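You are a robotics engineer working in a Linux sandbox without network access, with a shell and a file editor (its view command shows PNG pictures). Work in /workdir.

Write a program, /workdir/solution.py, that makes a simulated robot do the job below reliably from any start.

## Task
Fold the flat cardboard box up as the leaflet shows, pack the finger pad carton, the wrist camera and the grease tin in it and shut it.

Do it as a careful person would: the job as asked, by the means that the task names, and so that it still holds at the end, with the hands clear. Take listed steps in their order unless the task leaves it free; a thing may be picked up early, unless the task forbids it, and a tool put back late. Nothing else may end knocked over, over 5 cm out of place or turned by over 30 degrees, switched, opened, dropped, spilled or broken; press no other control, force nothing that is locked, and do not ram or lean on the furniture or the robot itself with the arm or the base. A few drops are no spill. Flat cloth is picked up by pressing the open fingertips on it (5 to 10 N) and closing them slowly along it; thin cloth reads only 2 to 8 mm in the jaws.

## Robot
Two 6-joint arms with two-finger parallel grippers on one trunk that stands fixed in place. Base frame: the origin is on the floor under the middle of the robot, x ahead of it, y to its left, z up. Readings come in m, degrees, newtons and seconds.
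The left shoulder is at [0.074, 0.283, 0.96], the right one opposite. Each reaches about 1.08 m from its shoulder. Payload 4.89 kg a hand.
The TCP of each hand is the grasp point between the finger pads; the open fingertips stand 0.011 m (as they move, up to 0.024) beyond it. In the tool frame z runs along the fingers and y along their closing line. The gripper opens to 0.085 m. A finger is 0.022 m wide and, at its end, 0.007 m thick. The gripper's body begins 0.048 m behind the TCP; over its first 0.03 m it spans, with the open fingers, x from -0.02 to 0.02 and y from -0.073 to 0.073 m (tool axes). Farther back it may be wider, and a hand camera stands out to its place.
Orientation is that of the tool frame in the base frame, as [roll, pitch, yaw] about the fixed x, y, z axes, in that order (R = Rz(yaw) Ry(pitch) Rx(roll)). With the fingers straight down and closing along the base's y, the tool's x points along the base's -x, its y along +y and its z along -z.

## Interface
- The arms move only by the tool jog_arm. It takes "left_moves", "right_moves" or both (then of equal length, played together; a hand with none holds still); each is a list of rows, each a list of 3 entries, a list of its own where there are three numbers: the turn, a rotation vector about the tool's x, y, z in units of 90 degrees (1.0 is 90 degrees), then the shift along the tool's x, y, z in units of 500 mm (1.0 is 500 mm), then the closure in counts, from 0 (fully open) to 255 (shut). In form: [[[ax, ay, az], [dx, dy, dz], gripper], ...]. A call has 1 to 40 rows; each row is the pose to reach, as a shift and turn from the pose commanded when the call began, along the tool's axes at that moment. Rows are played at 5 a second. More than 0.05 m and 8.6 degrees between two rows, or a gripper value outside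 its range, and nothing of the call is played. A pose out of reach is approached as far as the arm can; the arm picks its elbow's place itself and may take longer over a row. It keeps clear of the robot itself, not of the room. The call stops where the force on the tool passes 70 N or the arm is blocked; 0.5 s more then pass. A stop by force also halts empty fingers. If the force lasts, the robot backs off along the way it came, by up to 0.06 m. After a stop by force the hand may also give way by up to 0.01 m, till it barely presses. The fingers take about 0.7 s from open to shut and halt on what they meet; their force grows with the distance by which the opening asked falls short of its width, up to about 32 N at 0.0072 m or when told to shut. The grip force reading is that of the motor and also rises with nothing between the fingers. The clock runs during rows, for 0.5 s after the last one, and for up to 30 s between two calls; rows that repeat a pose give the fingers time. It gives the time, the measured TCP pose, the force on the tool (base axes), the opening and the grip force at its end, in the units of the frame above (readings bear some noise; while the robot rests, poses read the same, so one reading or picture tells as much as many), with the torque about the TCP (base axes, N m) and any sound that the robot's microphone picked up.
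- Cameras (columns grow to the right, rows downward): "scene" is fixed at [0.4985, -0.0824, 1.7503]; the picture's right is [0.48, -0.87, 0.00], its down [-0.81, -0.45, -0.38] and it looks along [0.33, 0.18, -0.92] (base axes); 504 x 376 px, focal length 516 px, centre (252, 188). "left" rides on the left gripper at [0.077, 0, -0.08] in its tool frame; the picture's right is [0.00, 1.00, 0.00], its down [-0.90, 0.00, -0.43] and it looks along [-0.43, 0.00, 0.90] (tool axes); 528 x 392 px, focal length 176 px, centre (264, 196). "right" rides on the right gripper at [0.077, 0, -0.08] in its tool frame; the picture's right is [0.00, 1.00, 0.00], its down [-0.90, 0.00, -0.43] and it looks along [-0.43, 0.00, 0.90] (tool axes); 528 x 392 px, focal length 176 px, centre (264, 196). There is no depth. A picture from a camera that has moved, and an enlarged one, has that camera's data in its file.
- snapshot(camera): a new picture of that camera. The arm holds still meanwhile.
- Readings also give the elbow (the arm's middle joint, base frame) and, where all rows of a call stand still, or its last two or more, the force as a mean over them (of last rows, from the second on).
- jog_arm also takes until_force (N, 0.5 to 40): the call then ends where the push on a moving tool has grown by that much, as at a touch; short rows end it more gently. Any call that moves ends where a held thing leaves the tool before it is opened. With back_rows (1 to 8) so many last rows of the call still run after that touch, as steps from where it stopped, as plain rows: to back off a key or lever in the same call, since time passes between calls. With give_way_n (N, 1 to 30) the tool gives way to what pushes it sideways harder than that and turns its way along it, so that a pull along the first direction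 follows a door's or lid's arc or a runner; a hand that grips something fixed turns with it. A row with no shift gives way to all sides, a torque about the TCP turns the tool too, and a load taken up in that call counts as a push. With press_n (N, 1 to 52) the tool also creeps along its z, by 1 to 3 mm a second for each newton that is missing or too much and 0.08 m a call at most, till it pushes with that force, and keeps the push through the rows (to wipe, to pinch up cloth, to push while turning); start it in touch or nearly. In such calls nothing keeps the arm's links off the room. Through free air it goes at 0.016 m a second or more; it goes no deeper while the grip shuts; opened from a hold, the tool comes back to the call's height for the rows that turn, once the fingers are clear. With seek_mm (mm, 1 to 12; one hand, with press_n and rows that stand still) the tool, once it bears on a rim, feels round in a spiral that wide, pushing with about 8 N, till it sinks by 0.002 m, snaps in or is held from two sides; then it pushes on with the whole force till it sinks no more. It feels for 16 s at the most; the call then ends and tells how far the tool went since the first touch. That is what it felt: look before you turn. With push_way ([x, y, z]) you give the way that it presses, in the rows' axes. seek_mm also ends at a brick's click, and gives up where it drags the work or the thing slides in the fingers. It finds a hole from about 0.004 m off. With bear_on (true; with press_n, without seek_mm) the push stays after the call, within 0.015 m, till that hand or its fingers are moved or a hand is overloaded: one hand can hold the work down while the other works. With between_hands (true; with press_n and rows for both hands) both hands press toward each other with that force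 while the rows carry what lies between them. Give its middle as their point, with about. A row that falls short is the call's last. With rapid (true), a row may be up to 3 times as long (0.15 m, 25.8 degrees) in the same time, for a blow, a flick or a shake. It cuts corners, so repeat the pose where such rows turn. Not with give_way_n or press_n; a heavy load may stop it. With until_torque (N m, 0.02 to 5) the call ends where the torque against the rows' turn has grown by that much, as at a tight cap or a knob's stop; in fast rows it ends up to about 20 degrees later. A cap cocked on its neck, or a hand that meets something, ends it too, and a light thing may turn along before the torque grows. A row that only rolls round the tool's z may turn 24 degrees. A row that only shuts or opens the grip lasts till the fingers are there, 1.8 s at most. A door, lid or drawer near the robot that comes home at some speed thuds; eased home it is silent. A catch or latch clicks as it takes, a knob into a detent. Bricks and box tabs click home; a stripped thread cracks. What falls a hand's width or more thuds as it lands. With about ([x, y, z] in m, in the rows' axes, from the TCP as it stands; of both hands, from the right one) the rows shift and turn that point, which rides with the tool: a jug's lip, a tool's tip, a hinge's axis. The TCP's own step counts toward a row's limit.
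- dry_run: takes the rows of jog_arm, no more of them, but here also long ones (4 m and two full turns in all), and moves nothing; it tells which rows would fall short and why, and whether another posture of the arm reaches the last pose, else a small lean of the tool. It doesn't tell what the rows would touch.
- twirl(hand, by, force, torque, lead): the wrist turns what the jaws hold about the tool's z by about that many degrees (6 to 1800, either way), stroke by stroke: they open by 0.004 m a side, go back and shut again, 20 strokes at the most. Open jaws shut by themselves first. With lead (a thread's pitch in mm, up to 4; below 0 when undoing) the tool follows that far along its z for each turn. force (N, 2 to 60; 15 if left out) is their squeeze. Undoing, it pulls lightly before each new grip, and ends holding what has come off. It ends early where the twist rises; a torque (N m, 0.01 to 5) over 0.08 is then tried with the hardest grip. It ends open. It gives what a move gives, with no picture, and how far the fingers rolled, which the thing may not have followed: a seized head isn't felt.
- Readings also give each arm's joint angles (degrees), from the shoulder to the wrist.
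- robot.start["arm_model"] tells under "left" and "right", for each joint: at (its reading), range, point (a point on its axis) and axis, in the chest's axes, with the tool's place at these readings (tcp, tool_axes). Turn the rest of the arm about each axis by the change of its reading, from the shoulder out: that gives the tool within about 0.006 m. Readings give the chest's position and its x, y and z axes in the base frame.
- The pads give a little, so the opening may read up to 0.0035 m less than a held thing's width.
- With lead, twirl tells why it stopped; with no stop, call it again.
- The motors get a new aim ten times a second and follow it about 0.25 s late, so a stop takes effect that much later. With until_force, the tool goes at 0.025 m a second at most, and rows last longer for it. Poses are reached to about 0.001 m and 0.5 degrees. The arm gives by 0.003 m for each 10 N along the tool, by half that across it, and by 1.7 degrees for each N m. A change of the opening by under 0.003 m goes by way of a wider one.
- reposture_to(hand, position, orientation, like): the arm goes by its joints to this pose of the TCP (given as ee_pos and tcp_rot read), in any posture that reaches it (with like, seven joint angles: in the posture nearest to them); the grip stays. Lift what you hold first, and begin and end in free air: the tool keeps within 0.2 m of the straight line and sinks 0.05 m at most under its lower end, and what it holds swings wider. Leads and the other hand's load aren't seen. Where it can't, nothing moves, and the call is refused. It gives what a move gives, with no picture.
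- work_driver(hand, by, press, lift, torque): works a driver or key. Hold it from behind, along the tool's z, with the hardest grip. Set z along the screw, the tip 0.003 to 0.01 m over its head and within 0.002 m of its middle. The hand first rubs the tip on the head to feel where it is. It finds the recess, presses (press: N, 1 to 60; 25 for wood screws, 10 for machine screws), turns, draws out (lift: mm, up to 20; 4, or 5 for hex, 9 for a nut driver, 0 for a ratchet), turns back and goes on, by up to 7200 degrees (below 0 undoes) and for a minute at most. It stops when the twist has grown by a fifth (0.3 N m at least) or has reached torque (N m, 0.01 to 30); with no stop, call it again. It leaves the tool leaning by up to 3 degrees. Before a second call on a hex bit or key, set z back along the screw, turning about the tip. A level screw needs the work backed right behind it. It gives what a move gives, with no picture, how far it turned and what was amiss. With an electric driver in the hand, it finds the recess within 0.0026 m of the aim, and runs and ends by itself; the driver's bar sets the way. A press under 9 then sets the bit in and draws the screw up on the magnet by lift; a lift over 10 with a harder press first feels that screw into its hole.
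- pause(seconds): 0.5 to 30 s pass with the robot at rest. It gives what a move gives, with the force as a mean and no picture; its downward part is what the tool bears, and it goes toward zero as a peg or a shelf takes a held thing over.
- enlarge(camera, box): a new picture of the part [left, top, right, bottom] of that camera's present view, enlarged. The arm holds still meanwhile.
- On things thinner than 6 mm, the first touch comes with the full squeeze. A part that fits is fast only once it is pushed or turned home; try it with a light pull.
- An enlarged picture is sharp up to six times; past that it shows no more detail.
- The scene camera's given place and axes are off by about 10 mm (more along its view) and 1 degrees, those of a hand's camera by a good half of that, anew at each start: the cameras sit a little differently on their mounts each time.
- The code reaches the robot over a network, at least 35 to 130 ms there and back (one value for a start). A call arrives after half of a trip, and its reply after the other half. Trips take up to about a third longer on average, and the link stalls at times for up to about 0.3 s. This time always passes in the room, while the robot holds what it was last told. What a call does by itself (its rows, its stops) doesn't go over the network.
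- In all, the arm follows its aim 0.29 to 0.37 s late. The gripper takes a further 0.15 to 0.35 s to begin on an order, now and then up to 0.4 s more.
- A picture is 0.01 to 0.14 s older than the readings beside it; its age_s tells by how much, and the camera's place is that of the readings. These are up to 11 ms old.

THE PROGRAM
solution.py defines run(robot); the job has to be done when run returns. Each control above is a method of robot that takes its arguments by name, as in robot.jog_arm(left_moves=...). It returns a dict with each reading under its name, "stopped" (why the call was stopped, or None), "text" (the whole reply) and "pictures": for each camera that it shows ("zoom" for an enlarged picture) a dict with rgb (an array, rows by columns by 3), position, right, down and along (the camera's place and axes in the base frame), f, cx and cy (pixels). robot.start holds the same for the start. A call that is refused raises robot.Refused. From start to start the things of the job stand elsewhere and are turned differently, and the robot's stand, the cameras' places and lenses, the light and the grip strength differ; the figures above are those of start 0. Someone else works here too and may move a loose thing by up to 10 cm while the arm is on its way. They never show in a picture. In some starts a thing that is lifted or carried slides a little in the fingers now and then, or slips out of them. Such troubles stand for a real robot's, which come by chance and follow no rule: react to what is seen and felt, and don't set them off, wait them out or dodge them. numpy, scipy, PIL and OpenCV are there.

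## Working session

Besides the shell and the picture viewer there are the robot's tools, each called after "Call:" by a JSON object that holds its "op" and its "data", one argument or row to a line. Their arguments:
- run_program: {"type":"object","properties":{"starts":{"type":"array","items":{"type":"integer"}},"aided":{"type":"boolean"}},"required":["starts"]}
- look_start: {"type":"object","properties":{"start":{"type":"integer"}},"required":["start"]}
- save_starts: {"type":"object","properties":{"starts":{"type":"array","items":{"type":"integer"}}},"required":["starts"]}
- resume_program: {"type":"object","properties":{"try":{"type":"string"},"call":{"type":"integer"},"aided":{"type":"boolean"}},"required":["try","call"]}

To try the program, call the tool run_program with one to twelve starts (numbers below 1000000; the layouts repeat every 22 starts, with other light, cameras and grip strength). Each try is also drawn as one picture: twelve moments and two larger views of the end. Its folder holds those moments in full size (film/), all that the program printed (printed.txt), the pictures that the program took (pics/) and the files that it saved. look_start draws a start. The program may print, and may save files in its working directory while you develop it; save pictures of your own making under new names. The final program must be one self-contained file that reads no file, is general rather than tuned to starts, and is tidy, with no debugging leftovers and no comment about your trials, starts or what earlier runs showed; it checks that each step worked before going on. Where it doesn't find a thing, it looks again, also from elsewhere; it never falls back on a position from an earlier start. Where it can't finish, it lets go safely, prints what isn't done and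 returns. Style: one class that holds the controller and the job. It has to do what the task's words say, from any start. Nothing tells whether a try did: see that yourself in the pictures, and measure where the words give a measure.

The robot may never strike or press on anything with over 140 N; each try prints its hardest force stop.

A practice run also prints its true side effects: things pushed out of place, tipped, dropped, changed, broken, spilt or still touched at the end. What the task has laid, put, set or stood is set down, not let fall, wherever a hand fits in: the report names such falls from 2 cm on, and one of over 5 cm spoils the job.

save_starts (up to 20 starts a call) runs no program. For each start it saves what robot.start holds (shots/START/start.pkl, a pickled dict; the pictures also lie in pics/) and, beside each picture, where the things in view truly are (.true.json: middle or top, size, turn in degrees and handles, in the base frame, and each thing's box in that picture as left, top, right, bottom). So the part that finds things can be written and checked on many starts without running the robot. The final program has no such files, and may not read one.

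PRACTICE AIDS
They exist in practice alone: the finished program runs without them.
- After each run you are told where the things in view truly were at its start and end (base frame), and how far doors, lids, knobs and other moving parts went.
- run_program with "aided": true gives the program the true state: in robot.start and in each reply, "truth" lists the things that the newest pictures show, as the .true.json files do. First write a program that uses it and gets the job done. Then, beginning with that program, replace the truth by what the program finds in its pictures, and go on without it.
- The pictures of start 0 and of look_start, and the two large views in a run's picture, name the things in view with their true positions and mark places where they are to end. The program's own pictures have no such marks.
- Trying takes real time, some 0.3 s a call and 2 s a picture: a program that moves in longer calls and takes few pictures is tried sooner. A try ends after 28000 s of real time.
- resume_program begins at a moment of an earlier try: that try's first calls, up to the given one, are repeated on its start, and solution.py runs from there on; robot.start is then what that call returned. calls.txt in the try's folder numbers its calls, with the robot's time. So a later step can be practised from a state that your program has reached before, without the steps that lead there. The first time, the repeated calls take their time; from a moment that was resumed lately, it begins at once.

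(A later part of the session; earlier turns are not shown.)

```bash
cd /workdir && cat src/20_vision.py
```

```text
    # ------------------------------------------------------------ seeing

    def photograph(self, camera):
        """A new view: the picture's colours, the camera's pose, and which pixels the arms leave clear."""
        picture = self.robot.snapshot(camera=camera)['pictures'][camera]
        rgb = cv2.GaussianBlur(np.float32(picture['rgb']), (0, 0), 0.8)
        red, green, blue = np.moveaxis(np.log(rgb + 4), -1, 0)
        view = {'camera': camera, 'rgb': rgb, 'f': picture['f'], 'centre': np.array([picture['cx'], picture['cy']]) - 0.5,
                'given': pose(picture['position'], np.column_stack([picture[k] for k in ('right', 'down', 'along')])),
                'hues': np.stack([(red - blue) / 2, green - (red + blue) / 2, green])}
        self.mount(view, self.mounts[camera])
        height, width = green.shape
        pixels = np.stack(np.meshgrid(np.arange(1.5, width, 4), np.arange(1.5, height, 4)), -1)
        rays = unit(np.dstack([(pixels - view['centre']) / view['f'], np.ones(pixels.shape[:2])])) @ view['eye'][:3, :3].T
        clear = np.ones(pixels.shape[:2], bool)
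        for hand in HANDS:
            centres, radii = self.body(hand)
            offsets = centres - view['eye'][:3, 3]
            distances = np.linalg.norm(offsets, axis=1)
            cones = np.arcsin(np.minimum(1.15 * radii / distances, 1)) + 0.015
            clear &= (rays @ unit(offsets).T < np.cos(cones))[..., distances > 0.06].all(-1)
        view['clear'] = cv2.resize(np.float32(clear), (width, height), interpolation=cv2.INTER_NEAREST)
        if self.place is not None:
            self.sort_colours(view)
        return view

    @staticmethod
    def mount(view, error):
        """Corrects the given pose of a view's camera by the error of its mount (shift, turn)."""
        view['eye'] = view['given'] @ pose(error[:3], Rotation.from_rotvec(error[3:]).as_matrix())

    def sort_colours(self, view):
        """Tells the colours of a view apart by how they differ from the table's in the same picture."""
        spots = GRID[::2, ::2].reshape(-1, 3)
        if self.table is None:
            spots = spots[np.linalg.norm(spots - carry(lying(self.place), [0.07 * Y]), axis=1) < 0.3]
        else:
            spots = spots[inset(self.table, spots) > 0.01]
        pixels = project(view, spots)
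        hues = np.array([sample(hue, pixels) for hue in view['hues']])
        bare = (sample(view['clear'], pixels) > 0.99) & (hues[0] < 0.18) & (hues[1] > 0.11)
        bare &= hues[1] >= np.percentile(hues[1, bare], 30) if bare.any() else False
        usual = np.median(hues[:, bare], axis=1) if bare.sum() > 20 else np.array([0.03, 0.17, 4.4])
        warm, green, light = view['hues'] - np.float32(usual)[:, None, None]
        view['table warmth'] = usual[0]
        view['card'] = ramp(warm, 0.12, 0.22) * ramp(warm, 0.75, 0.6)
        view['table'] = (ramp(green, -0.08, -0.05) * ramp(warm, 0.1, 0.07) * ramp(warm + green, -0.13, -0.08)
                         * ramp(light, -0.9, -0.7))
        view['paper'] = ramp(green, -0.06, -0.09) * ramp(light, -0.1, 0.1)
        view['orange'] = ramp(warm, 0.35, 0.55) * ramp(green, 0.35, 0.25)
        view['blue'] = ramp(warm, -0.1, -0.25) * ramp(light, -1.0, -0.7)
        view['black'] = ramp(light, -0.3, -0.7) * ramp(abs(warm), 0.25, 0.15) * ramp(green, -0.02, -0.07)

    def search_box(self, views, middle, span):
        """The rough place of the box: card where its panels are and none just round them."""
        inside = panel_points(self.bends, 0.04)
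        outline = panel_points(self.bends, 0.008)
        around = lattice(np.arange(-0.18, 0.19, 0.02), np.arange(-0.24, 0.4, 0.02), [0])
        distances = np.linalg.norm(around[:, None, :2] - outline[:, :2], axis=-1).min(1)
        around = around[(distances > 0.008) & (distances < 0.03)]
        clues = []
        for view in views:
            card = view['card'] if 'card' in view else ramp(view['hues'][0], 0.2, 0.27)
            evidence = cv2.GaussianBlur((2 * card - 1) * view['clear'], (0, 0), 1.5)
            clues += [(view, evidence, inside), (view, -evidence, around)]
        return best_place(clues, middle, span, (0.04, 0.04, 12))[0]

    @staticmethod
    def find_edges(view, place, bends, reach):
        """Looks for the box's outline up to `reach` pixels from where it is expected.

        Gives, for each find, the panel's number, the point on the flat panel, the outline's normal in the
        picture and how far along that the edge lies; then the number of points that were in sight."""
        mask, frames, found, in_sight = silhouette(view, place, bends, 2), panel_frames(bends), [], 0
        tint = view['rgb'][..., 0] - np.float32(np.exp(2 * view['table warmth'])) * view['rgb'][..., 2]
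        steps = np.arange(-reach - 4, reach + 4.1, 0.5)
        for number, (name, (*_, corners)) in enumerate(PANELS.items()):
            frame = lying(place) @ frames[name]
            points, ways = rim(corners, 0.006)
            middle, along, above = (project(view, carry(frame, points + shift)) for shift in (0, ways * 1e-3, Z * 1e-3))
            across = unit(along - middle + 1e-9)[:, ::-1] * (1, -1)
            for normals in (across, -across):
                outer = points + Z * CARD / 2 * np.sign(((above - middle) * normals).sum(1))[:, None]
                pixels = project(view, carry(frame, outer))
                line = pixels[:, None] + normals[:, None] * np.array([-3, -1.5, 1.5, 3, 5])[:, None]
                covered = sample(mask, 2 * line) > 0.5
                keep = covered[:, :2].all(1) & ~covered[:, 2:].any(1) & (sample(view['clear'], line) > 0.99).all(1)
                in_sight += keep.sum()
                for point, pixel, normal in zip(outer[keep], pixels[keep], normals[keep]):
                    line = pixel + steps[:, None] * normal
                    drop = np.convolve(sample(view['card'], line), [-0.2] * 5 + [0] * 7 + [0.2] * 5, 'valid')
                    at = np.argmax(drop - 0.02 * abs(steps[8:-8]))
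                    profile = sample(tint, line[at + 1:at + 16] if drop[at] > 0.7 else line[:0])
                    if len(profile) and profile[:3].mean() > profile[-3:].mean() + 5:
                        share = np.clip((profile[3:-3] - profile[-3:].mean()) / (profile[:3].mean() - profile[-3:].mean()), 0, 1)
                        found.append([number, *point, *normal, pixel @ normal + steps[at + 8] + (share.sum() - 4.5) / 2])
        return np.reshape(found, (-1, 7)), in_sight

    def fit_box(self, views, place, reaches=(8, 3), calibrate=False):
        """Fits the box's place and its loose creases to its outline in the views.

        With `calibrate` the errors of the cameras' mounts are fitted too. Gives the place, the creases and the
        share of the outline in sight that was found where the fit puts it."""
        loose = [name for name in self.bends if not self.is_locked(name)]
        cameras = list(self.mounts) if calibrate else []
        start = np.concatenate([place, [self.bends[name] for name in loose]] + [self.mounts[c] for c in cameras])
        spread = np.array([0.02, 0.02, 5] + [12 if name in self.worked else 1.5 for name in loose]
                          + ([0.01] * 3 + [0.02] * 3) * len(cameras))

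        def unpack(change):
            values = start + change * spread
            mounts = dict(zip(cameras, values[3 + len(loose):].reshape(-1, 6)))
            for view in views if calibrate else []:
                self.mount(view, mounts[view['camera']])
            return values[:3], {**self.bends, **dict(zip(loose, values[3:]))}, mounts

        def misses(change, edges):
            place, bends, _ = unpack(change)
            frames = panel_frames(bends)
            frames = lying(place) @ np.array([frames[name] for name in PANELS])
            return np.concatenate([
                (project(view, carry(frames[found[:, 0].astype(int)], found[:, None, 1:4])[:, 0]) * found[:, 4:6]).sum(1)
                - found[:, 6] for view, (found, _) in zip(views, edges)])

        change = np.zeros(len(start))
        for reach in reaches:
            place, bends, _ = unpack(change)
            edges = [self.find_edges(view, place, bends, reach) for view in views]
            change = least_squares(lambda c: np.append(misses(c, edges), c), change, loss='soft_l1',
                                   f_scale=reach / 8, max_nfev=12).x
        share = (abs(misses(change, edges)) < 1.2).sum() / max(sum(count for _, count in edges), 30)
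        place, bends, mounts = unpack(change)
        self.mounts.update(mounts)
        return place, bends, share

    def is_locked(self, name):
        """The rolled front wall holds itself and the sides square."""
        return self.bends.get('inner wall') == 90 and name not in SHUT

    def map_table(self, views):
        """Finds the table's corner by the lid, from the green inside its two edges and none outside."""
        along = np.linspace(0.02, 1, 25)
        inside, outside = (np.r_[lattice(0.9 * along, offsets, [0]), lattice(offsets, 0.45 * along[::2], [0])]
                           for offsets in ([0.01, 0.03, 0.07], [-0.01, -0.03, -0.07]))
        clues = []
        for view in views:
            green = (2 * np.maximum(view['table'], 0.6 * view['card']) - 1) * view['clear']
            clues += [(view, green, inside), (view, -green, outside)]
        middle = np.append(carry(lying(self.place), [(-0.15, 0.4, 0)])[0, :2], self.place[2] - 90)
        place, score = best_place(clues, middle, (0.4, 0.4, 60), (0.03, 0.03, 6))
        if score < 0.25 * len(views):
            raise RuntimeError("the table's edges are not to be seen")
        self.table = carry(lying(place), [(0, 0, 0), (1.4, 0, 0), (1.4, 0.65, 0), (0, 0.65, 0)])

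    def map_easel(self, views):
        """Finds the leaflet's leaning board beyond the far side of the blank, and notes the easel's heights."""
        half, back, height = EASEL
        board = np.array([X, (0, back, height)])
        inside = lattice(np.linspace(-half + 0.008, half - 0.008, 13), [0.03, 0.15, 0.35, 0.6]) @ board
        around = np.r_[lattice(np.linspace(-half, half, 13), [-0.01, -0.025], [0]),
                       lattice([-half - 0.012, half + 0.012], np.linspace(0.02, 0.3, 7)) @ board]
        clues = []
        for view in views:
            ground = (view['table'] - view['paper']) * view['clear']
            clues += [(view, -ground, inside), (view, ground + 0.5 * view['card'] * view['clear'], around)]
        middle = np.append(carry(lying(self.place), [(0.25, 0, 0)])[0, :2], self.place[2] - 90)
        place, score = best_place(clues, middle, (0.3, 0.3, 60), (0.025, 0.025, 10))
        x, y, _ = np.moveaxis(carry(np.linalg.inv(lying(place)), GRID), -1, 0)
        heights = height * np.clip(np.minimum(y / back, (EASEL_DEPTH - y) / (EASEL_DEPTH - back)) + 0.04, 0, 1)
        self.easel = np.where((abs(x) < half + 0.005) & (score > 0.15 * len(views)), heights, 0)

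    def map_clutter(self, views):
        """Carves the things on the table out of the views: a spot is free if any view sees the table through it."""
        box = panel_points(self.bends, 0.008)
        under = np.zeros(GRID.shape[:2], np.uint8)
        under[self.cells(carry(lying(self.place), box[box[:, 2] < 0.07]))] = 1
        standing = (inset(self.table, GRID) > 0.004) & (cv2.dilate(under, np.ones((3, 3))) == 0)
        heights = np.zeros(GRID.shape[:2])
        known = [view['clear'] * (1 - silhouette(view, self.place, self.bends)) for view in views]
        for level in np.arange(LEVEL / 2, 0.1, LEVEL):
            pixels = [project(view, GRID[standing] + Z * level) for view in views]
            free = np.any([sample(k * v['table'], p) > 0.5 for v, k, p in zip(views, known, pixels)], axis=0)
            seen = np.any([sample(k, p) > 0.99 for k, p in zip(known, pixels)], axis=0)
            standing[standing] = ~free & (seen | (self.clutter[standing] > level))
            standing = cv2.morphologyEx(np.uint8(standing), cv2.MORPH_OPEN, np.ones((3, 3))) > 0
            heights[standing] = level + LEVEL / 2
        self.clutter = heights

    @staticmethod
    def cells(points):
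        index = np.rint((points[..., :2] - GRID[0, 0, :2]) / CELL).astype(int)
        return np.clip(index[..., 0], 0, GRID.shape[0] - 1), np.clip(index[..., 1], 0, GRID.shape[1] - 1)

    def search_thing(self, views, name, middle, span):
        """The place of a thing to pack, and how well it matches there: near 1 where it is seen well.

        The views are merged into a plan of what hides the ground both at the table's height and at the thing's.
        The round tin mirrors the ground in its side, so it is told by the label on its top alone."""
        (length, width, height), colour = THINGS[name]
        half = int((span + 0.06) / 0.002)
        plan = {'eye': pose(np.append(middle, TABLE + 1), np.diag([1, -1, -1])), 'f': 1 / 0.002, 'centre': half}
        offsets = np.arange(-half, half + 1) * 0.002
        spots = np.stack(np.meshgrid(middle[0] + offsets, middle[1] - offsets, [TABLE]), -1)[:, :, 0]
        sums = np.zeros((3,) + spots.shape[:2])
        for view in views:
            bare = np.maximum(view['table'], cv2.morphologyEx(view['card'], cv2.MORPH_OPEN, np.ones((9, 9))))
            levels = project(view, np.array([spots + 0.003 * Z, spots + height * Z]))
            weight = sample(view['clear'], levels).min(0) * (view['f'] / np.linalg.norm(spots - view['eye'][:3, 3], axis=-1)) ** 2
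            coloured = sample(view[colour], levels[1])
            solid = coloured if length == width else 1 - sample(bare, levels).max(0)
            sums += weight * np.array([np.ones_like(weight), solid - 0.5, coloured])
        body, tint = sums[1:] * (inset(self.table, spots) > -0.01) / np.maximum(sums[0], 1e4)
        tint = np.minimum(2.5 * cv2.GaussianBlur(tint, (0, 0), 4), 1)

        def ring(margin):
            if length == width:
                return np.array([swing(X, Y, angle) * (width / 2 - 0.002 + margin) for angle in range(0, 360, 20)])
            return rim(np.array([(-1, -1, 0), (1, -1, 0), (1, 1, 0), (-1, 1, 0)]) * (length / 2 + margin, width / 2 + margin, 0), 0.01)[0]

        clues = [(plan, tint, np.zeros((1, 3))), (plan, body, np.r_[ring(0), ring(-0.003), ring(-0.01)]),
                 (plan, -body, np.r_[ring(0.003), ring(0.006), ring(0.011)])]
        place, _ = best_place(clues, np.append(middle, 0), (span, span, 90 if length > width else 0), (0.012, 0.012, 30))
        checks = (tint, np.zeros((1, 3))), (2 * body, ring(-0.005)), (-2 * body, ring(0.01))
        return place, min(sample(image, project(plan, carry(lying(place), points))).mean() for image, points in checks)

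    def track_things(self, views, middle=None, span=0.13):
        """Notes anew where the things to pack lie, as far as the views show them."""
        for name, known in self.things.items():
            if known is not None or middle is not None:
                place, quality = self.search_thing(views, name, middle if known is None else known[:2], span)
                if quality > 0.45:
                    self.things[name] = place

    def map_room(self, without=None):
        """The distance to the nearest obstacle from each cell and level; one thing may be left out."""
        heights, spots = self.clutter.copy(), []
        for name, place in self.things.items():
            if place is not None:
                beyond = (abs(carry(np.linalg.inv(lying(place)), GRID)) - np.array(THINGS[name][0]) / 2)[..., :2].max(-1)
                heights[beyond < 0.01] = 0
                spots += [] if name == without else [beyond < 0]
        heights = np.maximum.reduce([heights, self.easel] + [0.02 * spot for spot in spots])
        levels = np.arange(0, 0.42, LEVEL, dtype=np.float32)
        self.room = np.ones((len(levels),) + heights.shape, np.float32)
        for level in levels[levels < heights.max()]:
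            flat = cv2.distanceTransform(np.uint8(heights <= level), cv2.DIST_L2, 5) * np.float32(CELL)
            above = np.maximum(levels - level - LEVEL, 0)[:, None, None]
            np.minimum(self.room, flat ** 2 + above ** 2, out=self.room)
        self.room = np.sqrt(self.room)

    def room_at(self, points):
        level = np.clip(np.rint((points[..., 2] - TABLE) / LEVEL).astype(int), 0, len(self.room) - 1)
        return self.room[(level, *self.cells(points))]

    def measure_crease(self, views, name):
        """The angle of a crease that best explains the card in the views; the expected one if they don't tell."""
        evidence = [(2 * view['card'] - 1) * view['clear'] for view in views]
        angles = np.arange(-40, 125, 8)
        scores = [sum((silhouette(view, self.place, {**self.bends, name: angle}) * card).sum()
                      for view, card in zip(views, evidence)) - 0.6 * abs(angle - self.bends[name]) for angle in angles]
        return float(angles[np.argmax(scores)])

    def viewpoint(self, hand, target, distance, leans, wish):
        """Takes a hand's camera to look at `target`, turned as nearly as `wish` (a score of rotations) has it."""
        ways = [swing(X, Y, angle) for angle in range(0, 360, 20)]
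        rotations = np.array([tool(side, lean, way) for lean in leans for way in ways[:18 if lean else 1] for side in ways])
        poses = np.array([pose(target - rotation @ (0.077, 0, distance - 0.08), rotation) for rotation in rotations])
        margins = self.free_margin(hand, poses, 0.0)
        for index in np.argsort(-wish(rotations) - 60 * np.minimum(margins, 0.03))[:40:4]:
            if margins[index] > 0.01 and (route := self.route(hand, self.aim[hand], poses[index], least=0.004)):
                self.move(hand, [(frame, 0.0) for frame in route + route[-1:]])
                return True
        return False

    def stand_back(self, hand, aside=20):
        """Takes a hand back toward its own side, to where it sees the whole box."""
        frame = lying(self.place)
        target = carry(frame, [0.03 * Y])[0]
        home = unit((ARM_BASE[hand] - target) * (1, 1, 0))
        home = turn(Z, -aside if hand == 'left' else aside) @ home

        def wish(rotations):
            return -2 * rotations[:, :, 2] @ home + 0.3 * rotations[:, :, 0] @ home

        return self.viewpoint(hand, target, 0.5, (30, 42), wish) or self.viewpoint(hand, target, 0.56, (0, 15, 30), wish)

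    def find_blank(self):
        """Finds the flat blank; if it doesn't show, the hands rise and spread to look from elsewhere."""
        for spread in (0, 0.1, 0.1, -0.35):
            for hand in HANDS:
                goal = pose(spread * np.sign(ARM_BASE[hand][1]) * Y) @ self.aim[hand]
                goal[2, 3] = max(goal[2, 3], TABLE + (0.32 if spread else 0))
                if spread:
                    self.move(hand, [(pose(Z * (goal - self.aim[hand])[2, 3]) @ self.aim[hand], WIDE), (goal, WIDE)])
            self.place, views = None, [self.photograph(camera) for camera in self.mounts]
            self.place = self.search_box(views, (0.65, 0, 0), (0.4, 0.6, 180))
            for view in views:
                self.sort_colours(view)
            self.place, _, share = self.fit_box(views, self.place, (14, 8, 4, 3), calibrate=True)
            if share > 0.7:
                return views
            self.mounts = {camera: np.zeros(6) for camera in self.mounts}
        raise RuntimeError('the flat box is not to be found')

    def map_all(self, views):
        self.map_table(views)
        for view in views:
            self.sort_colours(view)
        self.map_easel(views)
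        self.map_clutter(views)
        self.things = dict.fromkeys(THINGS)
        self.track_things(views, carry(lying(self.place), [-0.35 * Y])[0, :2], 0.4)
        self.map_room()

    def survey(self):
        """Maps the work place, and calibrates the cameras on the flat blank by seeing it from several sides."""
        self.map_all(self.find_blank())
        for _ in range(3):
            self.look()
            frame, views = lying(self.place), list(self.views)
            for hand in HANDS:
                for y, distance, side in ((0.07, 0.36, -X), (0.07, 0.25, Y), (0.07, 0.33, X), (-0.12, 0.3, -Y)):
                    way = frame[:3, :3] @ side
                    if self.viewpoint(hand, carry(frame, [y * Y])[0], distance, (0, 15, 30),
                                      lambda rotations: rotations[:, :, 0] @ way - 2 * rotations[:, 2, 2]):
                        views.append(self.photograph(hand))
                self.stand_back(hand)
            mounts = dict(self.mounts)
            self.mounts = {camera: np.zeros(6) for camera in mounts}
            place, _, share = self.fit_box(views, self.place, (12, 6, 3, 3), calibrate=True)
            if share > 0.9:
                self.place = place
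                self.map_all(views)
                return
            self.mounts = mounts
        raise RuntimeError('the cameras do not agree on where the box is')

    def look(self):
        """Stands both hands back and measures the box, the creases that were worked and all around it.

        If the box is not where it was, it is searched for, at last from other places."""
        expected, last_place = dict(self.bends), self.place
        for span, aside in ((0, 20), (0.16, 20), (0.16, 45), (0.3, 0)):
            for hand in self.astray:
                self.lift_clear(hand)
            for hand in self.astray * 2:
                if hand in self.astray and self.stand_back(hand, aside):
                    self.astray.remove(hand)
            self.views = views = [self.photograph(camera) for camera in self.mounts]
            if span:
                self.place = self.search_box(views, self.place, (span, span, 300 * span))
            self.place = self.fit_box(views, self.place, (8,))[0]
            for name in self.worked + self.worked[:-1]:
                self.bends[name] = self.measure_crease(views, name)
            place, bends, share = self.fit_box(views, self.place, (6, 3))
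            if share > 0.65:
                self.place, self.bends, self.worked = place, bends, []
                self.map_clutter(views)
                self.track_things(views)
                self.map_room()
                return
            self.place, self.bends = self.place if span else last_place, dict(expected)
            self.worked = [name for name in self.bends if not self.is_locked(name)] if span else self.worked
            self.astray = list(HANDS) if span else self.astray
        raise RuntimeError('the box does not look as it should')

    def look_closely(self):
        """Measures the box once more with both hands at it."""
        place, _, share = self.fit_box([self.photograph(hand) for hand in HANDS], self.place, (10, 4, 3))
        if share < 0.5 or np.abs((place - self.place) / (0.012, 0.012, 4)).max() > 1:
            raise RuntimeError('the box has moved')
        self.place = place
```

```bash
cd /workdir && cat src/30_plan.py; cat tools/build.sh; cat tools/vt.py; ls . tools dev
```

```text
    # ------------------------------------------------------------ making room

    def rate(self, ways, places):
        """For each place of the box, the margin of the roomiest way (ample ones rate alike) and that way's number."""
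        frames, known = lying(places), {}
        best, chosen = np.full(len(places), -0.03), np.zeros(len(places), int)

        def posed(hand, waypoint):
            key = hand, waypoint[0].tobytes(), waypoint[1]
            if key not in known:
                margin, (centres, radii) = self.margin(hand, frames @ waypoint[0], waypoint[1])
                known[key] = margin, np.float32(centres), np.float32(radii)
            return known[key]

        for number, (_, phases) in enumerate(ways):
            margin = np.full(len(places), AMPLE)
            for waypoints, hand in itertools.product(phases, HANDS):
                for waypoint in waypoints[hand]:
                    margin = np.minimum(margin, posed(hand, waypoint)[0])
            for waypoints in phases:
                if 'backed' in waypoints:
                    margin = np.minimum(margin, inset(self.table, carry(frames, [waypoints['backed']])[:, 0]) - 0.02)
                for left, right in itertools.product(waypoints['left'], waypoints['right']):
                    better = margin > best + 0.002
                    if better.any():
                        (_, centres, radii), (_, others, other_radii) = posed('left', left), posed('right', right)
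                        between = gap(centres[better], radii, others[better], other_radii)
                        margin[better] = np.minimum(margin[better], between)
            better = margin > best + 0.002
            best[better], chosen[better] = margin[better], number
        return best, chosen

    def standing(self, places):
        """How well the box stands at places: its distance from obstacles, and from tipping off the table."""
        frames = lying(places)
        clear = self.room_at(carry(frames, panel_points(self.bends, 0.02))).min(-1)
        bearing = [(x, y, 0) for x in (-0.07, 0.07) for y in (-0.07, 0.07)] + [(0, -0.12, 0), (0, 0.2, 0)]
        return clear, inset(self.table, carry(frames, bearing)).min(-1)

    def make_room(self, steps):
        """Gives a way not yet tried for the first step. If the step lacks room, or has failed twice where the box
        lies, the box is slid to where it has room, and as many of the later steps as can be. A box with things in it
        is not slid, so packing needs room for all."""
        ways, needed = steps[0].ways, len(steps) if len(steps) <= len(THINGS) + 2 else 1
        elsewhere = self.tries[steps[0].name] in (3, 5)
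        for _ in range(3):
            now = min(self.rate(step.ways, [self.place])[0][0] for step in steps[:needed])
            if self.packed or now > 0.004 and not elsewhere:
                break
            if not self.slide_for(steps, needed, min(now + 0.004, 0.009), 0.05 * elsewhere):
                break
            elsewhere = False
            self.look()
        (margin,), (chosen,) = self.rate(ways, [self.place])
        if margin < -0.008:
            raise RuntimeError('there is no room for it')
        return ways.pop(chosen)[0]

    def slide_for(self, steps, needed, least_margin, least_shift):
        """Slides the box to a place with room for the first `needed` steps; tells whether there is one.

        The flat blank can only be pressed and drawn along, which does not turn it."""
        sides = [name for name in ('near side', 'far side') if self.is_bent(name, 60)]
        shifts = lattice(np.arange(-0.3, 0.31, 0.02), np.arange(-0.3, 0.31, 0.02), np.arange(-48, 49, 8) if sides else [0])
        lengths = np.linalg.norm(shifts[:, :2], axis=1)
        places = self.place + shifts[(lengths >= least_shift) & (lengths < 0.3)]
        places = places[inset(self.table, places) > 0.08]
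        clear_now, borne_now = self.standing([self.place])
        for t in (1, 0.15, 0.3, 0.5, 0.75):
            clear, borne = self.standing(self.place + t * (places - self.place))
            places = places[(clear >= min(0.015, clear_now[0] - 0.005 + 0.02 * t)) & (borne >= min(0, borne_now[0] + 0.02 * t))]
        effort = np.linalg.norm((places - self.place) * (1, 1, 0.003), axis=1)
        margins, served = np.full(len(places), AMPLE), np.zeros(len(places))
        alive = np.arange(len(places))
        for number, step in enumerate(steps):
            margin = self.rate(step.ways, places[alive])[0]
            keep = margin > (least_margin if number < needed else 0.008)
            alive, margin = alive[keep], margin[keep]
            margins[alive], served[alive] = np.minimum(margins[alive], margin), number + 1
            alive = alive[margins[alive] > 0.008] if number >= needed - 1 else alive
            if not len(alive):
                break
        slides = self.slide_ways(sides)
        order = np.argsort(effort - 0.1 * served - 15 * margins)
        for place in places[order[served[order] >= needed][:60]]:
            track = np.linspace(self.place, place, 9)
            room = [self.margin(hand, pose(rise * Z) @ lying(track) @ frame, width)[0].min()
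                    for hand, _, (frame, width) in slides for rise in (0, 0.08)]
            room = np.reshape(room, (-1, 2)).min(1)
            if max(room) > 0.005:
                self.slide(*slides[np.argmax(np.minimum(room, AMPLE))], track)
                return True
        return False

    def slide_ways(self, sides):
        """Ways to take hold of the box (hand, side, waypoint): by one of the standing `sides`, else on its floor."""
        spots = [(name, PANELS[name][2] * 0.0925 + 0.03 * Z, (-Y, Y)) for name in sides] or [(None, CARD * Z, (-X, Y, X, -Y))]
        points = panel_points(self.bends)
        return [(hand, side, waypoint) for lean in (0, -15, 15, -28) for side, spot, cameras in spots for hand in HANDS
                for waypoint in clear_of(points, [tip(spot, tool(camera, lean, camera), 0.056) for camera in cameras])]

    def slide(self, hand, side, waypoint, track):
        """Takes the box along a track of places, gripping a side or else pressing the open fingertips on it."""
        if side:
            self.hover(hand, waypoint, 0.05)
            if self.follow(hand, [waypoint], until_force=4):
                raise RuntimeError('the fingers came down on the box')
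            self.grip(hand, 0.0)
            self.expect({side: max(self.bends[side], 82)})
        else:
            self.touch(hand, waypoint)
            self.press(hand, 10)
        held = np.linalg.inv(lying(self.place)) @ self.aim[hand]
        pressing = {} if side else {'press_n': 10, 'push_way': (-held[2, :3]).tolist()}
        self.move(hand, [(frame @ held, self.width[hand]) for frame in lying(track[1:])], 0.012, **pressing)
        self.grip(hand, waypoint[1])
        self.place, self.astray = track[-1], [hand, OTHER[hand]]

# usage: [VERB=1 KEEP=0 STOP=name] build.sh [run call]  |  build.sh final
cd /workdir
if [ "$1" = final ]; then cat src/*.py > solution.py; exit; fi
ST=""; [ -n "$1" ] && ST=$(cat runs/$1*/s$(printf %04d $2).txt)
(cat src/*.py; echo "VERB=${VERB:-0};KEEP=${KEEP:-0};STOP='${STOP:-}';CALL0=${2:-0};SAB=[${SAB:-}];STATE='$ST'"; cat dev/wrap.py) > solution.py
python -m py_compile solution.py
"thing search on dumped views: vt.py run vfile"
import sys;sys.path.insert(0,'tools')
from off import *
import base64,zlib
S=load();np.set_printoptions(precision=2,suppress=True,linewidth=200)
def views(f):
    d=pickle.load(open(f,'rb'));b=S.BoxPacker(Still(0));b.place=d['place'];b.bends=d['bends'];b.mounts=d['mounts'];b.table=d['table'];vs=[]
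    for v in d['views']:
        v=dict(v);rgb=v['rgb']=np.float32(v['raw']);v['clear']=np.float32(v['clear'])
        red,green,blue=np.moveaxis(np.log(rgb+4),-1,0);v['hues']=np.stack([(red-blue)/2,green-(red+blue)/2,green])
        b.mount(v,b.mounts[v['camera']]);b.sort_colours(v);vs.append(v)
    return b,vs,d
if __name__=='__main__':
  for f in sys.argv[1:]:
    b,vs,d=views(f);n0=int(f.split('start')[1].split('/')[0].split('_')[0]);T=truth(n0%22)
    for n in S.THINGS:
        p,q=b.search_thing(vs,n,S.carry(S.lying(b.place),[(0,-.35,0)])[0,:2],.4);t=T[n]
        print(f[-25:],n,(p[:2]-t['centre'][:2])*1e3,'%.2f'%q)
.:
__pycache__
dev
pics
runs
shots
solution.py
src
start0
tools

dev:
base.py
e1.py
e10.py
e11.py
e12.py
e13.py
e2.py
e20.py
e3.py
e4.py
e5.py
e6.py
e7.py
e8.py
e9.py
ops.py
sol_e12.py
wrap.py
x.py

tools:
build.sh
ed.py
exp.sh
fake.py
fs.sh
kin.py
lay.py
lb.sh
lg.sh
mont.py
off.py
replan.py
st.py
top.py
v.py
vt.py
```

```bash
cd /workdir && cat dev/wrap.py; ls runs | tail -12; for r in 25 42; do echo == $r; ls runs/035_start$r | tr '\n' ' ' | cut -c1-1500; done; cat tools/lb.sh tools/fs.sh tools/replan.py
```

```text
# ---- development wrapper
import builtins, pickle, zlib, base64, time as _time, traceback
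np.set_printoptions(precision=1, suppress=True, linewidth=200)
_log = open('log.txt', 'w')
def log(*a): builtins.print(*a, file=_log, flush=True)
def print(*a): log('!!', *a); builtins.print(*a)
def short(k): return k.replace('flat cardboard box', '').strip() or 'box'
AB = {'left side':'near side','right side':'far side','left front ear':'near front ear','right front ear':'far front ear','left back ear':'near back ear','right back ear':'far back ear','left lid wing':'near wing','right lid wing':'far wing','lid flap':'flap'}
def ab(n): return ''.join(w[0] for w in n.split()) if ' ' in n else n
def true_place(T):
    P={'left side':(-.0915,0),'right side':(.0915,0),'back wall':(0,.0865),'front wall':(0,-.0865)}
    a=[(0,0)];b=[T['box']['centre'][:2]]
    for k,v in P.items():
        if k in T: a.append(v);b.append(T[k]['pivot'][:2])
    flat=lambda *n:all(k in T and abs(T[k]['now'])<1.5 for k in n)
    if flat('back wall','lid') and 'lid flap' in T: a.append((0,.3025));b.append(T['lid flap']['pivot'][:2])
    a=np.array(a)@[1,1j];b=np.array(b)@[1,1j];r=((b-b.mean())*np.conj(a-a.mean())).sum()
    r=r/abs(r) if len(a)>1 else np.exp(1j*np.radians(T['box']['yaw']));c=b.mean()-r*a.mean()
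    return np.array([c.real,c.imag,np.degrees(np.angle(r))])
class Spy:
    def __init__(s, r): s.r=r;s.start=r.start;s.Refused=r.Refused;s.n=CALL0;s.T={};s.pics=0
    def __getattr__(s, k):
        def f(**a):
            r=getattr(s.r,k)(**a);s.n+=1
            if k=='snapshot':
                s.pics+=1
                for t in r.get('truth',[]): s.T[short(t['name'])]=t
            else:
                s.T={}
                odd=[l[:110] for l in r['text'].split('\n') if l and not l.startswith(('left_','right_','chest','time','stopped')) and 'allow a turn' not in l and 'stops so far' not in l]
                if r['stopped'] and 'was asked' not in r['stopped']: odd.append(r['stopped'][11:70])
                if odd: log('   #%d'%s.n,odd)
            return r
        return f
class Dev(BoxPacker):
    shown={};sab=False
    def err(s):
        T=s.robot.T
        if 'box' not in T: return ''
        e=s.place-true_place(T);e[2]=(e[2]+180)%360-180
        return np.append(e[:2]@lying(s.place)[:2,:2]*1e3,e[2])
    def truths(s):
        out=[]
        for k,t in s.robot.T.items():
            if 'now' in t and abs(t['now']-s.shown.get(k,0))>1.5:
                s.shown[k]=t['now'];n=AB.get(k,k);out.append('%s=%.0f(%.0f)'%(ab(n),t['now'],s.bends.get(n,0)))
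        return ' '.join(out)
    def fit_box(s,*a,**k):
        r=super().fit_box(*a,**k);s.share=r[2]
        if KEEP and k.get('calibrate'): s.dump('cal',a[0])
        return r
    def dump(s,tag,views):
        pickle.dump(dict(views=[{k:(v[k].astype('u1') if k in('raw','clear') else v[k]) for k in('camera','raw','f','centre','given','clear')} for v in views],T=s.robot.T,place=s.place,bends=dict(s.bends),mounts=s.mounts,table=s.table),open('v%04d_%s.pkl'%(s.robot.n,tag),'wb'))
    def photograph(s,c):
        v=super().photograph(c);v['raw']=v['rgb'].round();return v
    def look(s):
        p=s.place
        try: super().look()
        finally:
            d=(s.place-p)*[1e3,1e3,1]
            log('  look #%d %.2f'%(s.robot.n,s.share),'MOVED %s'%d if abs(d/[4,4,2]).max()>1 else '',s.err(),s.truths(),'ASTRAY' if s.astray else '')
            if KEEP>1: s.dump('look',s.views)
    def look_closely(s):
        p=s.place
        try: super().look_closely()
        finally: log('  close %.2f'%s.share,s.err(),'moved',(s.place-p)*[1e3,1e3,1])
    def survey(s):
        super().survey();s.sab=any(np.linalg.norm(s.place[:2]-p)<.008 for p in SAB);log('survey %.2f'%s.share,s.err(),s.place*[1e3,1e3,1],{k:v is not None for k,v in s.things.items()} if any(v is None for v in s.things.values()) else '')
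    def hold(s,h,w,f): super().hold(h,w,f);VERB and log('  hold',h,s.force(h))
    def follow(s,h,w,step=.01,**o):
        r=super().follow(h,w,step,**o)
        if VERB>1 or VERB and np.linalg.norm(s.force(h))>3:
            M=np.linalg.inv(lying(s.place))@s.tcp(h);log('   f#%d'%s.robot.n,h[0],(M[:3,3]+M[:3,2]*finger_reach(s.width[h]))*1e3,s.force(h),'T' if r else '')
        return r
    def slide(s,h,n,w,t):
        log('  slide',h,n and n[0],(t[-1]-t[0])*[1e3,1e3,1]);super().slide(h,n,w,t)
    def plan_carry(s,n):
        r=super().plan_carry(n)
        if r is None: log('  drag');return r
        t=s.robot.T.get(n)
        log('  carry',r[0],'lean %d span %d'%(np.degrees(np.arccos(-r.grasp[2,2])),r.span*1e3),r.drop[:2,3]*1e3,t and (s.things[n]-[*t['centre'][:2],t['yaw']])*[1e3,1e3,1]);return r
    def note_packed(s,n):
        r=super().note_packed(n);log('  packed',r and np.ravel(s.packed[n])*1e3);return r
    def seat_tabs(s,h,p):
        if s.sab and s.tries['rolling the front wall']==1: raise RuntimeError('SABOTAGE')
        super().seat_tabs(h,p)
    def rate(s,w,p):
        r=super().rate(w,p);s.rated=r[0][0] if len(p) else 0;return r
    def make_room(s,steps):
        a=super().make_room(steps);log('  way',a.args[0],'%.0f'%(s.rated*1e3));return a
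    def attempt(s,steps):
        if steps[0][0]==STOP: raise KeyboardInterrupt
        log('%s #%d t=%.0f'%(steps[0][0],s.robot.n,s.reading['time']))
        st={k:getattr(s,k) for k in('mounts','place','bends','things','packed','table','easel','clutter','width','tries')}
        open('s%04d.txt'%s.robot.n,'wb').write(base64.b64encode(zlib.compress(pickle.dumps(st))))
        super().attempt(steps)
class Resumed(Dev):
    def survey(s):
        s.st=pickle.loads(zlib.decompress(base64.b64decode(STATE)));s.__dict__.update(s.st);s.map_room();s.astray=[]
def run(robot):
    t=_time.time();b=(Resumed if STATE else Dev)(Spy(robot))
    try: b.run()
    except KeyboardInterrupt: pass
    except Exception: log(traceback.format_exc());raise
    finally: log('end calls %d pics %d time %.0f real %.0f cpu %.0f mem %d'%(b.robot.n,b.robot.pics,b.reading['time'],_time.time()-t,_time.process_time(),__import__('resource').getrusage(0).ru_maxrss/1e3))
032_start4
033_start15
033_start18
033_start20
033_start21
033_start3
033_start7
034_start20
035_start25
035_start40
035_start42
035_start43
== 25
calls.txt film film.png log.txt pics printed.txt s0026.txt s0054.txt s0098.txt s0122.txt s0146.txt s0170.txt s0194.txt s0216.txt s0238.txt s0289.txt s0317.txt s0346.txt s0375.txt s0400.txt s0424.txt s0447.txt s0459.txt s0468.txt s0483.txt s0495.txt s0504.txt s0519.txt solution.py v0003_cal.pkl v0008_look.pkl v0026_cal.pkl v0054_look.pkl v0069_look.pkl v0098_look.pkl v0122_look.pkl v0146_look.pkl v0170_look.pkl v0194_look.pkl v0216_look.pkl v0238_look.pkl v0289_look.pkl v0317_look.pkl v0346_look.pkl v0375_look.pkl v0400_look.pkl v0424_look.pkl v0447_look.pkl v0459_look.pkl v0468_look.pkl v0483_look.pkl v0495_look.pkl v0504_look.pkl v0519_look.pkl 
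== 42
calls.txt film film.png log.txt pics printed.txt s0026.txt s0055.txt s0083.txt s0122.txt s0146.txt s0170.txt s0194.txt s0216.txt s0238.txt s0278.txt s0319.txt s0348.txt s0376.txt s0404.txt s0429.txt s0452.txt s0475.txt s0496.txt s0517.txt s0538.txt s0559.txt s0580.txt solution.py v0003_cal.pkl v0008_look.pkl v0026_cal.pkl v0055_look.pkl v0083_look.pkl v0098_look.pkl v0122_look.pkl v0146_look.pkl v0170_look.pkl v0194_look.pkl v0216_look.pkl v0238_look.pkl v0278_look.pkl v0319_look.pkl v0348_look.pkl v0376_look.pkl v0404_look.pkl v0429_look.pkl v0452_look.pkl v0475_look.pkl v0496_look.pkl v0517_look.pkl v0538_look.pkl v0559_look.pkl v0580_look.pkl 
# brief log
sh /workdir/tools/lg.sh 130 $1 | grep -v "^ close 0.[789]\|^ close 1\|^ hold\|^ way .* 1[5678]\|^ f#\|held thing left" | sed 's/ t=[0-9]*//; s/ the / /' | tr '\n' '|' | sed 's/| look #[0-9]*/ >/g; s/folding //g'; echo
cat /tmp/o1 /tmp/o2 | sed 's/  */ /g; s/\[ /[/g; s/:[lrfwg]1[78]//g; s/ffs fnfe fffe fnbe ffbe sns sfs/../; s/rfw fnw ffw ff rl/../'
"replan.py run call [n]: kinematic run from a saved state, telling why routes fail"
import sys;sys.path.insert(0,'/workdir/tools')
from fake import *
from st import state
class R(Fake):
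    def survey(s):
        s.__dict__.update(state(s.file));s.tries.clear();s.map_room();s.look()
    def route(s,h,a,g,w=0.,*x,**k):
        r=super().route(h,a,g,w,*x,**k)
        if r is None and sys._getframe(1).f_code.co_name=='travel':
            for n,p in (('start',a),('goal',g),('over',S.pose(S.Z*(S.TABLE+.13-g[2,3]))@g)):
                m,balls=s.margin(h,p,w);box=S.carry(S.lying(s.place),S.panel_points(s.bends,.03))
                print(n,p[:3,3],p[:3,0],p[:3,2],'m %.0f other %.0f box %.0f'%(m*1e3,1e3*S.gap(*balls,*s.body(S.OTHER[h])),1e3*S.gap(*balls,box,np.full(len(box),.015))))
            print('other',s.aim[S.OTHER[h]][:3].T[[3,0,2]].ravel())
        return r
def go(run,call):
    r=Still(17);r.Refused=KeyboardInterrupt;b=R(r);b.log=[];b.start_n=17;b.n=0;b.worst=np.ones(2);b.file='runs/%s/s%04d.txt'%(run,int(call))
    S.print=lambda m:b.log.append('<'+m.split(': ')[1][:40]+'>') if 'is folded' not in m else None
    b.run();print(run,call,' '.join(b.log),flush=True)
if __name__=='__main__':
    for a in sys.argv[1:]: go(*a.split(':'))
```

```bash
cd /workdir && grep -n "packing the wrist" runs/035_start42/log.txt | head; tail -60 runs/035_start42/log.txt | cut -c1-260
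```

```text
126:packing the wrist camera #452 t=998
130:!! packing the wrist camera: the wrist camera does not show where it was set down
132:packing the wrist camera #475 t=1036
134:!! packing the wrist camera: the wrist camera is not to be found
136:packing the wrist camera #496 t=1092
138:!! packing the wrist camera: the wrist camera is not to be found
140:packing the wrist camera #517 t=1147
142:!! packing the wrist camera: the wrist camera is not to be found
144:packing the wrist camera #538 t=1202
146:!! packing the wrist camera: the wrist camera is not to be found
   f#338 r [-123.4  237.1   36.8] [-10.9   1.1   8. ] 
  look #348 0.98  [-1.1 -0.8  0.1] nw=89(86) fs=89(90) 
folding the far wing #348 t=774
  way left 18
  close 0.98 [ 0.6 -0.4  0.3] moved [0.9 1.2 0.1]
  hold right [-4.6 -3.1 41. ]
  close 0.95 [ 0.6 -0.6  0.3] moved [ 0.2 -0.1  0. ]
   f#365 l [143.7 236.9   1.3] [12.6 -1.8 -0.3] 
   f#366 l [125.4 236.9  36.8] [ 8.9 -1.5  5.5] 
  look #376 0.97  [-1.1 -0.4  0.2] fw=90(90) 
folding the flap #376 t=837
  way left 18
  close 0.91 [-1.2  0.9 -0. ] moved [-0.8  1.  -0.2]
  hold right [-6.9  0.4 41.3]
  close 0.69 [-0.7  0.6 -0.1] moved [ 0.6  0.5 -0.1]
   f#393 l [ -0.1 357.7  -0. ] [ 0.4 15.2  6.5] 
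   f#394 l [  0.1 338.9  35.1] [ 0.9 11.9 10.7] 
  look #404 0.97  [-1.2 -0.5  0.1] flap=57(59) 
raising the lid #404 t=898
  way left 18
  close 0.94 [-1.1  0.5  0. ] moved [-0.5  0.8 -0.1]
  hold right [-3.9  0.2 29.6]
  close 0.82 [ 0.4  0.5 -0. ] moved [1.8 1.1 0. ]
   f#421 l [  1.4 205.1 190.6] [-0.6  1.6  2.5] 
  look #429 0.97  [-1.4 -0.6 -0.2] flap=46(47) lid=12(14) bw=23(21) 
packing the finger pad carton #429 t=953
  way finger pad carton 18
  carry right lean 0 span 44 [-40.  36.] [  -1.6    1.  -180.2]
  close 0.98 [-1.6  0.2 -0. ] moved [-0.5  0.4  0. ]
  packed [-64.5   0.5 -19.7  71. ]
  look #452 0.98  [-1.1 -0.4  0.1]  
packing the wrist camera #452 t=998
  way wrist camera 18
  carry right lean 0 span 30 [48. 44.] [0.4 2.  0.9]
  close 0.98 [-1.   0.9  0.1] moved [-0.6  1.1 -0. ]
!! packing the wrist camera: the wrist camera does not show where it was set down
  look #475 0.98  [-1.  -0.7  0.1] fbe=80(82) 
packing the wrist camera #475 t=1036
  way wrist camera 18
!! packing the wrist camera: the wrist camera is not to be found
  look #496 0.98  [-1.  -0.7  0.1]  
packing the wrist camera #496 t=1092
  way wrist camera 18
!! packing the wrist camera: the wrist camera is not to be found
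  look #517 0.97  [-1.  -0.5  0.1]  
packing the wrist camera #517 t=1147
  way wrist camera 18
!! packing the wrist camera: the wrist camera is not to be found
  look #538 0.98  [-1.1 -0.4  0.1]  
packing the wrist camera #538 t=1202
  way wrist camera 18
!! packing the wrist camera: the wrist camera is not to be found
  look #559 0.98  [-1.  -0.4  0.1]  
packing the wrist camera #559 t=1258
  way wrist camera 18
!! packing the wrist camera: the wrist camera is not to be found
  look #580 0.98  [-1.1 -0.4  0.1]  
packing the wrist camera #580 t=1314
!! Stopped: packing the wrist camera fails again and again. Not done: packing the wrist camera, packing the grease tin, shutting the lid
end calls 580 pics 188 time 1314 real 1856 cpu 218 mem 434
```

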